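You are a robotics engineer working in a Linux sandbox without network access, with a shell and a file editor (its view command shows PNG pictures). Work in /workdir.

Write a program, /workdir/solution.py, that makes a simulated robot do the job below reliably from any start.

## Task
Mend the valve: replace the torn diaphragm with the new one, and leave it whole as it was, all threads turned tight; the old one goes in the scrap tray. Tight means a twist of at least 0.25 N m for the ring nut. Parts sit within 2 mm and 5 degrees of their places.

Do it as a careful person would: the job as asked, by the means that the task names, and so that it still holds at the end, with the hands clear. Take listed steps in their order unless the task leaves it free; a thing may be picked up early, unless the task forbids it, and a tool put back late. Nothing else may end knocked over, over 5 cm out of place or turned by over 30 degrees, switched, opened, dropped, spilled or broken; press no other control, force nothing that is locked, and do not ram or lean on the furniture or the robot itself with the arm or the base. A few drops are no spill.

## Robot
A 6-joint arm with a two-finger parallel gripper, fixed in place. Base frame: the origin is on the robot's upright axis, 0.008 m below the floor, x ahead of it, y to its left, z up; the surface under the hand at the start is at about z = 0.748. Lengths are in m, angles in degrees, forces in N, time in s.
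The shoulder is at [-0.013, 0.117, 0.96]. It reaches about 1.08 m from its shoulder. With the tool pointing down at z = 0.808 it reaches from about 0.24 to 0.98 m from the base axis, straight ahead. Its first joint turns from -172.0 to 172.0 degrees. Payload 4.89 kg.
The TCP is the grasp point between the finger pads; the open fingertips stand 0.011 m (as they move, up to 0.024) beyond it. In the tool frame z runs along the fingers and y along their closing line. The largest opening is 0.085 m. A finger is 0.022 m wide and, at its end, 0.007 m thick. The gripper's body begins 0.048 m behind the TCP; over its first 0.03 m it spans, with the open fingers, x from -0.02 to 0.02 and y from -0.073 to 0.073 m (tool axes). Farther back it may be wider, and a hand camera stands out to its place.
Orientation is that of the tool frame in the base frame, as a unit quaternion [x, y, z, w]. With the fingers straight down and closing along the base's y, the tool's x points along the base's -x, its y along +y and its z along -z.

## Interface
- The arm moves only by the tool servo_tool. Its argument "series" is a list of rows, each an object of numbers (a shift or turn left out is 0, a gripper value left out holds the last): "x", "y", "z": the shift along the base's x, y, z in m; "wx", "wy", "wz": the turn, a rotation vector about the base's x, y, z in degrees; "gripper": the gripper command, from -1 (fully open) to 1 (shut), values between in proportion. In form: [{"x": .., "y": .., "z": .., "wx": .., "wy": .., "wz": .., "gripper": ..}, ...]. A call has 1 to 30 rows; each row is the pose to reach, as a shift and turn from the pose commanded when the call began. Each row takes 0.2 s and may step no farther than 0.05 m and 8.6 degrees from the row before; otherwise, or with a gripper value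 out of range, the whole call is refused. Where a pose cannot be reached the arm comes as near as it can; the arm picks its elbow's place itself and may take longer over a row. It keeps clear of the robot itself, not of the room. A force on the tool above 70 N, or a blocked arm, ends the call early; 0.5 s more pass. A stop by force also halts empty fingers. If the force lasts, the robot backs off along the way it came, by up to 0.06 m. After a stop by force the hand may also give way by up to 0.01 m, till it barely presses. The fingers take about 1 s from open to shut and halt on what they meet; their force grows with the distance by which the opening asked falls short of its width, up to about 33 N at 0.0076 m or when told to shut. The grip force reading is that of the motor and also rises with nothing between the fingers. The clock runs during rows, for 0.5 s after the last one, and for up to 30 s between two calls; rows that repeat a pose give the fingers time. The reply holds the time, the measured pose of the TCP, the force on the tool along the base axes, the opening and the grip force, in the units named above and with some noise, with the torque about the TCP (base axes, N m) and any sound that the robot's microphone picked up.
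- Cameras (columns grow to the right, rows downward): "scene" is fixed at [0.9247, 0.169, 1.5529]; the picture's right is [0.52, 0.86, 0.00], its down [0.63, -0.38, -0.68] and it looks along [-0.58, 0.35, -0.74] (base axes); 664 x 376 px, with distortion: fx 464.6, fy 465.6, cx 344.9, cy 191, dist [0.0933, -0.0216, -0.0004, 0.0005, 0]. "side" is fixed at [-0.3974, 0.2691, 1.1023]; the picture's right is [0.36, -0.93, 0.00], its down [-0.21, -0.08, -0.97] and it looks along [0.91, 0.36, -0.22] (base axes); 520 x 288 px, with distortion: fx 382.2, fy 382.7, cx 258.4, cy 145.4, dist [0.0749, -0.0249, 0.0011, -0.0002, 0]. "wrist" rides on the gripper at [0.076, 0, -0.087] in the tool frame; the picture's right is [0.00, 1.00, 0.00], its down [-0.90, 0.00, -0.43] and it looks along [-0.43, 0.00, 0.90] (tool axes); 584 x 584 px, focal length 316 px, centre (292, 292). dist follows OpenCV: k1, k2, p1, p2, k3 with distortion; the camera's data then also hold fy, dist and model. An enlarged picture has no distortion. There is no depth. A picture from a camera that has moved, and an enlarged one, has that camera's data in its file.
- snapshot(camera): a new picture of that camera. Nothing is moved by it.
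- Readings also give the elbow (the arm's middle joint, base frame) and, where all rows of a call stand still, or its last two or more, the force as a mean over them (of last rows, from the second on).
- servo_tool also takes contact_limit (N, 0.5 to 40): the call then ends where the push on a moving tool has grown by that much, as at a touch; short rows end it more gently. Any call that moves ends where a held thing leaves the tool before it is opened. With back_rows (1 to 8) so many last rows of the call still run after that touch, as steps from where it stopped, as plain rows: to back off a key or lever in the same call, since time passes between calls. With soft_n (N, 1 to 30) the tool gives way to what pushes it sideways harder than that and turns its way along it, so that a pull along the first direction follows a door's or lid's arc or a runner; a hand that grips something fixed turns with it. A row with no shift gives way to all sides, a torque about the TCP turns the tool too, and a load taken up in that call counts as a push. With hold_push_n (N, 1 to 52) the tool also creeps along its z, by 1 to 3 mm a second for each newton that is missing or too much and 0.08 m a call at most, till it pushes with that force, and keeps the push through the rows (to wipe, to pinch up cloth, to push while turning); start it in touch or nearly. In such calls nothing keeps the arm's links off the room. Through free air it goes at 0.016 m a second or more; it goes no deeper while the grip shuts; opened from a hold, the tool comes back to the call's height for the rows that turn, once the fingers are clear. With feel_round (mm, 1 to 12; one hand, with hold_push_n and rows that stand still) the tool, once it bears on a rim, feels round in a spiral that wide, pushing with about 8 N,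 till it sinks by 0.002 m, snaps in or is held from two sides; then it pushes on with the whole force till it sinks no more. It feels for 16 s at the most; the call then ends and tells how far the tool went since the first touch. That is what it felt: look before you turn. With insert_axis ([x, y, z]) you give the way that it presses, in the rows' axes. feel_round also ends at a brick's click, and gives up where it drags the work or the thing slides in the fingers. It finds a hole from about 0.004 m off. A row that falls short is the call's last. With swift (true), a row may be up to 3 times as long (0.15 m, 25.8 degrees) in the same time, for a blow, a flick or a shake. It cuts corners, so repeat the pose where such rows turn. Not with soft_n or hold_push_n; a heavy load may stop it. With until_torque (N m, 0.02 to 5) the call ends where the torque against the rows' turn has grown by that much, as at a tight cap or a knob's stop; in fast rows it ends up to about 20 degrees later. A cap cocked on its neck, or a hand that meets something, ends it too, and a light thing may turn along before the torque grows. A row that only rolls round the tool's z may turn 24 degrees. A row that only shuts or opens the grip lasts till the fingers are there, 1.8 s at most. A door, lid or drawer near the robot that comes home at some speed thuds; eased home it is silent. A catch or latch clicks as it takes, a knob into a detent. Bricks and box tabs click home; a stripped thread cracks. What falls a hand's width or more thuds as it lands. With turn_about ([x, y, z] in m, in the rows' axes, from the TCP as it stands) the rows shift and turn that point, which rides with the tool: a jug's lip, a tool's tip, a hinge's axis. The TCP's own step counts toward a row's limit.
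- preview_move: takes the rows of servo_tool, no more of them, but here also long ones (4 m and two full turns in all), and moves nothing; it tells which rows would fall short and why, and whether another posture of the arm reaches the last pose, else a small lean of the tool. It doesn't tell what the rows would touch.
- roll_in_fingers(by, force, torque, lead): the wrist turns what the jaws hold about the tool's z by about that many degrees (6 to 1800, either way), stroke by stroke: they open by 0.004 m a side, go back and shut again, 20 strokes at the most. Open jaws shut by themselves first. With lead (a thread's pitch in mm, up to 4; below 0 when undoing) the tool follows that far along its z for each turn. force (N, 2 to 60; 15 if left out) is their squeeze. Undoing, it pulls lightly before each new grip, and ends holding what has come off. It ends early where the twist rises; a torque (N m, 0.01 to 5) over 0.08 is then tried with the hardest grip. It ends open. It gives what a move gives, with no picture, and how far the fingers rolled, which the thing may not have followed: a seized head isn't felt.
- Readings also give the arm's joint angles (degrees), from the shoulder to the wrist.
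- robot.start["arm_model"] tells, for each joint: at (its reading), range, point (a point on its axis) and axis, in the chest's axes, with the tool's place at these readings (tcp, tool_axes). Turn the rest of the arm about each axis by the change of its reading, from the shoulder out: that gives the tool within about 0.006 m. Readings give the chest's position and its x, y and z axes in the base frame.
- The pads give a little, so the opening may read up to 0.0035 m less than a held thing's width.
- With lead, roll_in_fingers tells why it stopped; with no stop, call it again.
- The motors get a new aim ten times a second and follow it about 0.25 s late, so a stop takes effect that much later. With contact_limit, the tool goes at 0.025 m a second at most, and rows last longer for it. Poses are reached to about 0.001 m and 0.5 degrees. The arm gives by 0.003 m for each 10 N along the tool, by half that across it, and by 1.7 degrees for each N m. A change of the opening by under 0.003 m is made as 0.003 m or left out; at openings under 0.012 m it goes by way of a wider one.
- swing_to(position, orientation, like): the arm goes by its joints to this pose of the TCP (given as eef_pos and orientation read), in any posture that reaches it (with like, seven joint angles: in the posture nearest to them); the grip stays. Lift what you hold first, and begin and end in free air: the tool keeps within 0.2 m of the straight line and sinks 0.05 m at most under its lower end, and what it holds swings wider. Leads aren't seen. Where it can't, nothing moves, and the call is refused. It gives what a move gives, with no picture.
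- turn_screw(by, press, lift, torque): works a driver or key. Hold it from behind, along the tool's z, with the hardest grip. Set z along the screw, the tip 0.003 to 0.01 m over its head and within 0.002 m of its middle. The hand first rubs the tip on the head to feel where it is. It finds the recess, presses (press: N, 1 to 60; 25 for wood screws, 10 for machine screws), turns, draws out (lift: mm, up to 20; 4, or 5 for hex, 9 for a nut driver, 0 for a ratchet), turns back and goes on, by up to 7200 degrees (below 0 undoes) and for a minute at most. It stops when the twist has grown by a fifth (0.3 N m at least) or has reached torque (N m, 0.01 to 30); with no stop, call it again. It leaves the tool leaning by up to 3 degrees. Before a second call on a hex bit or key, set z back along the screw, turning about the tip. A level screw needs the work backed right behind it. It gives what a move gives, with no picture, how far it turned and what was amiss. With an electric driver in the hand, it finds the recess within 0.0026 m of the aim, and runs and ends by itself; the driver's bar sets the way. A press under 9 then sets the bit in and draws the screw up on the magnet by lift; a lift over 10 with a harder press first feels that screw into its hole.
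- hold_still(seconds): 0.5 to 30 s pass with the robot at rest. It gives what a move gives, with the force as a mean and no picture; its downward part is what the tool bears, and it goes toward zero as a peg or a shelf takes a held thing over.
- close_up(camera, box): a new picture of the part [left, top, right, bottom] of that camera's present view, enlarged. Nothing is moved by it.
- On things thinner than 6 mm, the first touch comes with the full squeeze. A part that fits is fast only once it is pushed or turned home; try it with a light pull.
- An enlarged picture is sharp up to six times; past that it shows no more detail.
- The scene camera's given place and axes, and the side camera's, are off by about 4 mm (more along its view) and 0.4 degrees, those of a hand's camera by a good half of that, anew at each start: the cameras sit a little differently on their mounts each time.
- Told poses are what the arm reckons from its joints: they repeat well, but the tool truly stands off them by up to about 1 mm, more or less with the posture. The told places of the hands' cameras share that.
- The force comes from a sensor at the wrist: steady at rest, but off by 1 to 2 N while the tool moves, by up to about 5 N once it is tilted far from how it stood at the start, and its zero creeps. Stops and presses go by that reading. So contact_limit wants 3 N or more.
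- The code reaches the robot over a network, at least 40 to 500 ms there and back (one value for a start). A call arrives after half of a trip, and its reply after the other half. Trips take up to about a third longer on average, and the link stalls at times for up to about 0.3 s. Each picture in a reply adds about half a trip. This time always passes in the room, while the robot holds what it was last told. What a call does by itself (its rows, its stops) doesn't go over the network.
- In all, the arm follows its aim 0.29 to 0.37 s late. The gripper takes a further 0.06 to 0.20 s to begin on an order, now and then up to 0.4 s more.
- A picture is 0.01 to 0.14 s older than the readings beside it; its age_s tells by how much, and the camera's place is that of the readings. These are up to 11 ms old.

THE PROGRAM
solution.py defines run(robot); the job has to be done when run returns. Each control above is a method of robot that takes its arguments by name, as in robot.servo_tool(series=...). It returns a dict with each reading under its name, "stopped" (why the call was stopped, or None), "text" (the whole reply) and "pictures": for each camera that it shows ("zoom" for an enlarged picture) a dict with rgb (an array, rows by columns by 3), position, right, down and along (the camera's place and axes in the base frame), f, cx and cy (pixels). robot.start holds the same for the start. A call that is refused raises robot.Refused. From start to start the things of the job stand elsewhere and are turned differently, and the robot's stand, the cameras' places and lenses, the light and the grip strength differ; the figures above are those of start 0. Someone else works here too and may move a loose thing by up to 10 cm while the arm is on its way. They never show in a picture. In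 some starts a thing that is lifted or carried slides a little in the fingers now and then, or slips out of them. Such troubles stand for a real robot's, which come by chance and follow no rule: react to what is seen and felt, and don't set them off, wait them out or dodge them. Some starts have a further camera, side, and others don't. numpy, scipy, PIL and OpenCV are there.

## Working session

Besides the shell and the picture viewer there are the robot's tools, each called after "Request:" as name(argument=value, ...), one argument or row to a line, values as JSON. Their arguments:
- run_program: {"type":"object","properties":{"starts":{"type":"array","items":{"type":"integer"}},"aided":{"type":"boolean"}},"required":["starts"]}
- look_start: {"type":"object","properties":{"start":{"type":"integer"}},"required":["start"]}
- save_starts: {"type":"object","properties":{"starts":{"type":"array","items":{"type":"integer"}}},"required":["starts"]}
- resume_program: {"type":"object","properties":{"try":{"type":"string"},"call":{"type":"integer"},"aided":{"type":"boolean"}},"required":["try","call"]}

Start 0 reads:
time: 0.0
eef_pos: [0.3705, 0.3517, 1.0383]
orientation: [0.001, 1.0, 0.0, 0.0]
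contact_force: [0.1, 0.2, 0.0]
ft_torque: [-0.03, 0.01, -0.01]
grip_width: 0.0852
gripper_force: 0.0
joint angles: [32.0, -3.8, 0.0, 109.2, 105.4, 90.0, 32.0]
elbow: [0.032, -0.0089, 1.3842]
chest position: [0.0001, -0.0001, 0.96]
chest axes: [[1.0, -0.0003, 0.0], [0.0003, 1.0, 0.0], [0.0, 0.0, 1.0]]
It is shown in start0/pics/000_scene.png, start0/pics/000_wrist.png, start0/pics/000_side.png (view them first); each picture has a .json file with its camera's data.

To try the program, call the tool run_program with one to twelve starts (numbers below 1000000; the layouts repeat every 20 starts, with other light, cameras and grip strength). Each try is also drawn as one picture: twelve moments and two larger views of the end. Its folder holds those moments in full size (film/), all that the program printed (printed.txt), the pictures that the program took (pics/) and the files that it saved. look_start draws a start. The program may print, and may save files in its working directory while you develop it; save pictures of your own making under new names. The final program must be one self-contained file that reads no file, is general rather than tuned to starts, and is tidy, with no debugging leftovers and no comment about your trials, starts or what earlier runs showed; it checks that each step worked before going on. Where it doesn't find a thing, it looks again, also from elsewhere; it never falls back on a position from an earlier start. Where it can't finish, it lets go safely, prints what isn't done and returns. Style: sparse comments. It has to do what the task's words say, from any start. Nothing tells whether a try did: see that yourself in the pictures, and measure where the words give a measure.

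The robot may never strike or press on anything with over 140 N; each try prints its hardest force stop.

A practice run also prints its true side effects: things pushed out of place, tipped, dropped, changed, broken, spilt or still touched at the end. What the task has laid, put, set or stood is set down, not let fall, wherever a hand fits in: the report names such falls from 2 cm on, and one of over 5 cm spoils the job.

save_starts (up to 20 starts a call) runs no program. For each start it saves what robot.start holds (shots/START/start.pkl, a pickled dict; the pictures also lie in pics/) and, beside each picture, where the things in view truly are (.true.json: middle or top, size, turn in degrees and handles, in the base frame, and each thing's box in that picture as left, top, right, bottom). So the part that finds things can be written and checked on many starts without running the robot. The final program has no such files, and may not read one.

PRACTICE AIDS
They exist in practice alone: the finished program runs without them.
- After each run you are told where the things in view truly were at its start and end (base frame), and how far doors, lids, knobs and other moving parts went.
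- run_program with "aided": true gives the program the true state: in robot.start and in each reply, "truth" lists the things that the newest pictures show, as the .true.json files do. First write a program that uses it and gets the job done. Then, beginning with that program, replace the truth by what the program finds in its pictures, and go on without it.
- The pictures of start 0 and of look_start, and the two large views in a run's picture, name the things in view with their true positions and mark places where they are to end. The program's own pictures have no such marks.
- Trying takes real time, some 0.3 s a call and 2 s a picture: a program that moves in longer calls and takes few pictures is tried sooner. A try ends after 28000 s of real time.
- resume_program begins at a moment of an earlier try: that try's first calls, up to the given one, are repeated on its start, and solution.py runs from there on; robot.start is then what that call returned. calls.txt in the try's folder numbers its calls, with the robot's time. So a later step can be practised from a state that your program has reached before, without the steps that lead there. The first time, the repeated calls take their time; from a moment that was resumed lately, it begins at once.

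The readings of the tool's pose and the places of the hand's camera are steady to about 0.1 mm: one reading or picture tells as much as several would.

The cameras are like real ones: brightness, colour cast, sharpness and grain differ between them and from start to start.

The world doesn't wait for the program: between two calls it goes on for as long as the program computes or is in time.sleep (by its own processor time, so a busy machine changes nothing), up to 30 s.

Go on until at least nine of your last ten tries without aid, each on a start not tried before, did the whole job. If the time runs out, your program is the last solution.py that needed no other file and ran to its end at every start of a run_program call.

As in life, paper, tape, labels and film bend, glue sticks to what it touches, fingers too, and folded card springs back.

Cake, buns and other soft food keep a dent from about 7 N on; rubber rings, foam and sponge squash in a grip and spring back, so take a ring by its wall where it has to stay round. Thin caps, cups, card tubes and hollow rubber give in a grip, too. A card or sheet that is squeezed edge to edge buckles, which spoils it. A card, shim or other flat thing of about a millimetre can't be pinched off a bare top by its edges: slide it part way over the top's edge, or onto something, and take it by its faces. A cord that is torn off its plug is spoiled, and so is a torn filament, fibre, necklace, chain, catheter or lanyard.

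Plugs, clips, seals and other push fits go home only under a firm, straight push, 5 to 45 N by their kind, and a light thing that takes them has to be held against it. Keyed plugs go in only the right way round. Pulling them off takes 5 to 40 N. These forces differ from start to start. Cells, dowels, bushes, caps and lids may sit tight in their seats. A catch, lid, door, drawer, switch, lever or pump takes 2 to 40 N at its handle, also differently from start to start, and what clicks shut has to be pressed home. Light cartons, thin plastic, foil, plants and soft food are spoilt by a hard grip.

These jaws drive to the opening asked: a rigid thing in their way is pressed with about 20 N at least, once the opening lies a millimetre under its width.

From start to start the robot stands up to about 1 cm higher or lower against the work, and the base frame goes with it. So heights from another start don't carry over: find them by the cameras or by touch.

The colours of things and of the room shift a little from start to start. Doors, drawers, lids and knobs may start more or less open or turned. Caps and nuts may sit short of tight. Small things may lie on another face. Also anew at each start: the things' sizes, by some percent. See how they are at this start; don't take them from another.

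```bash
cd /workdir; ls -laR . | head -50; cat start0/pics/*.json; nproc; python3 -c "import cv2, scipy, numpy; print(cv2.__version__, scipy.__version__, numpy.__version__)"; pip list 2>/dev/null
```

```text
.:
total 16
drwxr-xr-x  4 agent agent 4096 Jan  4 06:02 .
drwxr-xr-x 22 root  root  4096 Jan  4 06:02 ..
drwxr-xr-x  2 agent agent 4096 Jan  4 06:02 pics
drwxr-xr-x  3 agent agent 4096 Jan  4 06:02 start0

./pics:
total 8
drwxr-xr-x 2 agent agent 4096 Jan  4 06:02 .
drwxr-xr-x 4 agent agent 4096 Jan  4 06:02 ..

./start0:
total 12
drwxr-xr-x 3 agent agent 4096 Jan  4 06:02 .
drwxr-xr-x 4 agent agent 4096 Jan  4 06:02 ..
drwxr-xr-x 2 agent agent 4096 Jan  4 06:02 pics

./start0/pics:
total 1028
drwxr-xr-x 2 agent agent   4096 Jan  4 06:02 .
drwxr-xr-x 3 agent agent   4096 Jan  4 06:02 ..
-rw-r--r-- 1 agent agent    274 Jan  1  1970 000_scene.json
-rw-r--r-- 1 agent agent 353702 Jan  1  1970 000_scene.png
-rw-r--r-- 1 agent agent    276 Jan  1  1970 000_side.json
-rw-r--r-- 1 agent agent 242508 Jan  1  1970 000_side.png
-rw-r--r-- 1 agent agent    193 Jan  1  1970 000_wrist.json
-rw-r--r-- 1 agent agent 426894 Jan  1  1970 000_wrist.png
{"position": [0.9247, 0.169, 1.5529], "right": [0.5168, 0.8561, 0.0], "down": [0.6312, -0.381, -0.6756], "along": [-0.5784, 0.3492, -0.7372], "f": 464.6, "cx": 344.9, "cy": 191.0, "fy": 465.6, "dist": [0.0933, -0.0216, -0.0004, 0.0005, 0], "model": "radial", "age_s": 0.085}{"position": [-0.3974, 0.2691, 1.1023], "right": [0.3648, -0.9311, 0.0], "down": [-0.2068, -0.081, -0.975], "along": [0.9078, 0.3557, -0.2221], "f": 382.2, "cx": 258.4, "cy": 145.4, "fy": 382.7, "dist": [0.0749, -0.0249, 0.0011, -0.0002, 0], "model": "radial", "age_s": 0.075}{"position": [0.2952, 0.3524, 1.1249], "right": [-0.0009, 1.0, 0.0008], "down": [0.903, 0.0005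, 0.4296], "along": [0.4296, 0.0011, -0.903], "f": 316.2, "cx": 292.0, "cy": 292.0, "age_s": 0.085}2
4.12.0 1.16.1 2.3.5
```

View /workdir/start0/pics/000_scene.png

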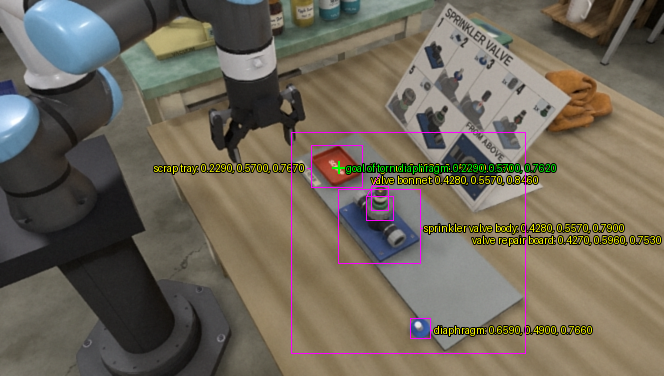

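View /workdir/start0/pics/000_wrist.png

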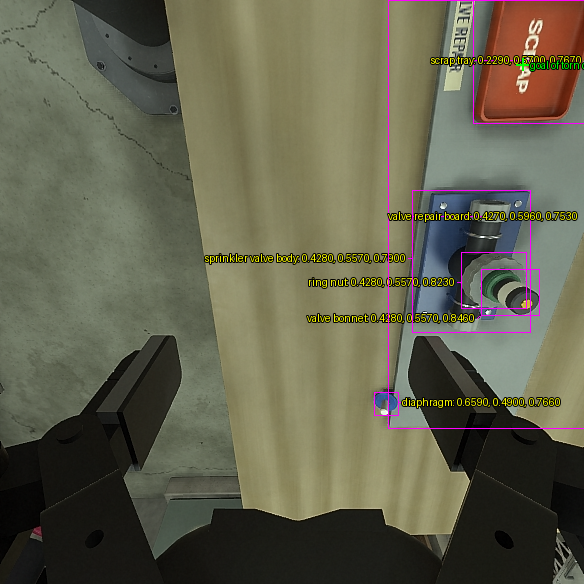

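View /workdir/start0/pics/000_side.png

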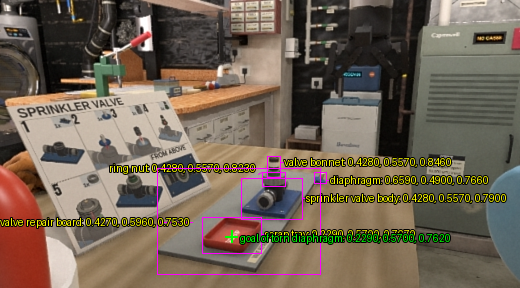

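Request:
save_starts(
  starts=[0,1,2,3,4,5,6,7,8,9,10,11,12,13,14,15,16,17,18,19],
)

```text
shots/0: start.pkl, pics/000_scene.true.json, pics/000_wrist.true.json, pics/000_side.true.json
shots/1: start.pkl, pics/000_scene.true.json, pics/000_wrist.true.json, pics/000_side.true.json
shots/2: start.pkl, pics/000_scene.true.json, pics/000_wrist.true.json, pics/000_side.true.json
shots/3: start.pkl, pics/000_scene.true.json, pics/000_wrist.true.json, pics/000_side.true.json
shots/4: start.pkl, pics/000_scene.true.json, pics/000_wrist.true.json, pics/000_side.true.json
shots/5: start.pkl, pics/000_scene.true.json, pics/000_wrist.true.json, pics/000_side.true.json
shots/6: start.pkl, pics/000_scene.true.json, pics/000_wrist.true.json, pics/000_side.true.json
shots/7: start.pkl, pics/000_scene.true.json, pics/000_wrist.true.json, pics/000_side.true.json
shots/8: start.pkl, pics/000_scene.true.json, pics/000_wrist.true.json, pics/000_side.true.json
shots/9: start.pkl, pics/000_scene.true.json, pics/000_wrist.true.json, pics/000_side.true.json
shots/10: start.pkl, pics/000_scene.true.json, pics/000_wrist.true.json, pics/000_side.true.json
shots/11: start.pkl, pics/000_scene.true.json, pics/000_wrist.true.json, pics/000_side.true.json
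shots/12: start.pkl, pics/000_scene.true.json, pics/000_wrist.true.json, pics/000_side.true.json
shots/13: start.pkl, pics/000_scene.true.json, pics/000_wrist.true.json, pics/000_side.true.json
shots/14: start.pkl, pics/000_scene.true.json, pics/000_wrist.true.json, pics/000_side.true.json
shots/15: start.pkl, pics/000_scene.true.json, pics/000_wrist.true.json, pics/000_side.true.json
shots/16: start.pkl, pics/000_scene.true.json, pics/000_wrist.true.json, pics/000_side.true.json
shots/17: start.pkl, pics/000_scene.true.json, pics/000_wrist.true.json, pics/000_side.true.json
shots/18: start.pkl, pics/000_scene.true.json, pics/000_wrist.true.json, pics/000_side.true.json
shots/19: start.pkl, pics/000_scene.true.json, pics/000_wrist.true.json, pics/000_side.true.json
```

```bash
cd /workdir; cat > solution.py <<'EOF'
import numpy as np
def run(robot):
    s = robot.start
    for k,v in s.items():
        if k not in ('pictures',): print(k, v)
    print(dir(robot))
    robot.close_up(camera='scene', box=[380,0,580,215])
    robot.close_up(camera='scene', box=[430,0,530,100])
    robot.close_up(camera='scene', box=[330,170,430,270])
    robot.close_up(camera='side', box=[0,90,220,260])
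    robot.close_up(camera='side', box=[230,140,330,230])
    r=robot.close_up(camera='wrist', box=[410,190,560,340])
    print(r['text'])
    robot.close_up(camera='wrist', box=[340,360,440,460])
EOF
```

```text
(no output)
```

Request:
run_program(
  starts=[0],
  aided=true,
)

```text
start 0: the program ran to its end; ended at 3 s after 7 calls; force stops 0; side effects: none; picture: runs/002_start0/film.png
truly, at the start (base frame, m): diaphragm middle [0.659, 0.49, 0.766], turned 24.0 degrees; valve bonnet middle [0.428, 0.557, 0.846], turned 2.0 degrees; ring nut middle [0.428, 0.557, 0.823], turned 2.0 degrees; scrap tray top [0.229, 0.57, 0.762], turned 2.0 degrees; sprinkler valve body middle [0.428, 0.557, 0.79], turned 2.0 degrees; scrap tray middle [0.229, 0.57, 0.767], turned 2.0 degrees; valve repair board middle [0.427, 0.596, 0.753], turned 2.0 degrees
truly, at the end (base frame, m): diaphragm middle [0.659, 0.49, 0.766], turned 24.0 degrees; valve bonnet middle [0.428, 0.557, 0.846], turned 2.0 degrees; ring nut middle [0.428, 0.557, 0.823], turned 2.0 degrees; scrap tray top [0.229, 0.57, 0.762], turned 2.0 degrees; sprinkler valve body middle [0.428, 0.557, 0.79], turned 2.0 degrees; scrap tray middle [0.229, 0.57, 0.767], turned 2.0 degrees; valve repair board middle [0.427, 0.596, 0.753], turned 2.0 degrees
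0.0, 0.0]
contact_force [0.1, 0.2, 0.0]
ft_torque [-0.03, 0.01, -0.01]
grip_width 0.0852
gripper_force 0.0
joint angles [32.0, -3.8, 0.0, 109.2, 105.4, 90.0, 32.0]
elbow [0.032, -0.0089, 1.3842]
chest position [0.0001, -0.0001, 0.96]
chest axes [[1.0, -0.0003, 0.0], [0.0003, 1.0, 0.0], [0.0, 0.0, 1.0]]
truth [{'name': 'diaphragm', 'centre': [0.659, 0.49, 0.766], 'size': [0.035, 0.035, 0.026], 'yaw': 24.0, 'tilt': 21, 'foot_top_z': [0.746, 0.787]}, {'name': 'valve bonnet', 'centre': [0.428, 0.557, 0.846], 'size': [0.044, 0.044, 0.06], 'yaw': 2.0, 'tilt': 0, 'foot_top_z': [0.816, 0.876]}, {'name': 'ring nut', 'centre': [0.428, 0.557, 0.823], 'size': [0.055, 0.055, 0.019], 'yaw': 2.0, 'tilt': 0, 'foot_top_z': [0.814, 0.832]}, {'name': 'scrap tray', 'top': [0.229, 0.57, 0.762], 'size': [0.096, 0.074], 'yaw': 2.0}, {'name': 'sprinkler valve body', 'centre': [0.428, 0.557, 0.79], 'size': [0.159, 0.103, 0.064], 'yaw': 2.0, 'tilt': 0, 'foot_top_z': [0.758, 0.822]}, {'name': 'scrap tray', 'centre': [0.229, 0.57, 0.767], 'size': [0.105, 0.083, 0.019], 'yaw': 2.0, 'tilt': 0, 'foot_top_z': [0.758, 0.776]}, {'name': 'valve repair board', 'centre': [0.427, 0.596, 0.753], 'size': [0.569, 0.196, 0.01], 'yaw': 2.0, 'tilt': 0, 'foot_top_z': [0.748, 0.758]}]
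arm_model {'at': [31.99, -3.82, 0.0, 109.18, 105.37, 90.01, 32.03], 'range': [[-170.0, 170.0], [-95.0, 112.0], [0.0, 0.0], [2.0, 164.0], [-66.0, 273.0], [-170.0, 170.0], [-175.0, 175.0]], 'point': [[0.06, 0.0, 0.0], [-0.0131, 0.117, 0.0], [-0.0131, 0.117, 0.0], [0.0323, -0.0091, 0.4241], [0.3529, 0.1912, 0.3202], [0.2856, 0.2989, 0.3202], [0.3704, 0.3519, 0.2202]], 'axis': [[0.0, 0.0, 1.0], [-0.5298, 0.8481, 0.0], [0.0, 0.0, 0.0], [-0.5298, 0.8481, 0.0], [0.5298, -0.8481, 0.0], [-0.8481, -0.5298, -0.0002], [0.0002, 0.0, -1.0]], 'slides': [False, False, False, False, False, False, False], 'tcp': [0.3704, 0.3519, 0.0782], 'tool_axes': [[-1.0, 0.0007, -0.0002], [0.0007, 1.0, 0.0], [0.0002, 0.0, -1.0]]}
['Refused', '__class__', '__copy__', '__deepcopy__', '__delattr__', '__dict__', '__dir__', '__doc__', '__eq__', '__firstlineno__', '__format__', '__ge__', '__getattr__', '__getattribute__', '__getstate__', '__gt__', '__hash__', '__init__', '__init_subclass__', '__le__', '__lt__', '__module__', '__ne__', '__new__', '__reduce__', '__reduce_ex__', '__repr__', '__setattr__', '__sizeof__', '__static_attributes__', '__str__', '__subclasshook__', '__weakref__', '_answer', '_n', 'start']
3.89 times; it has an f, cx and cy of its own
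```

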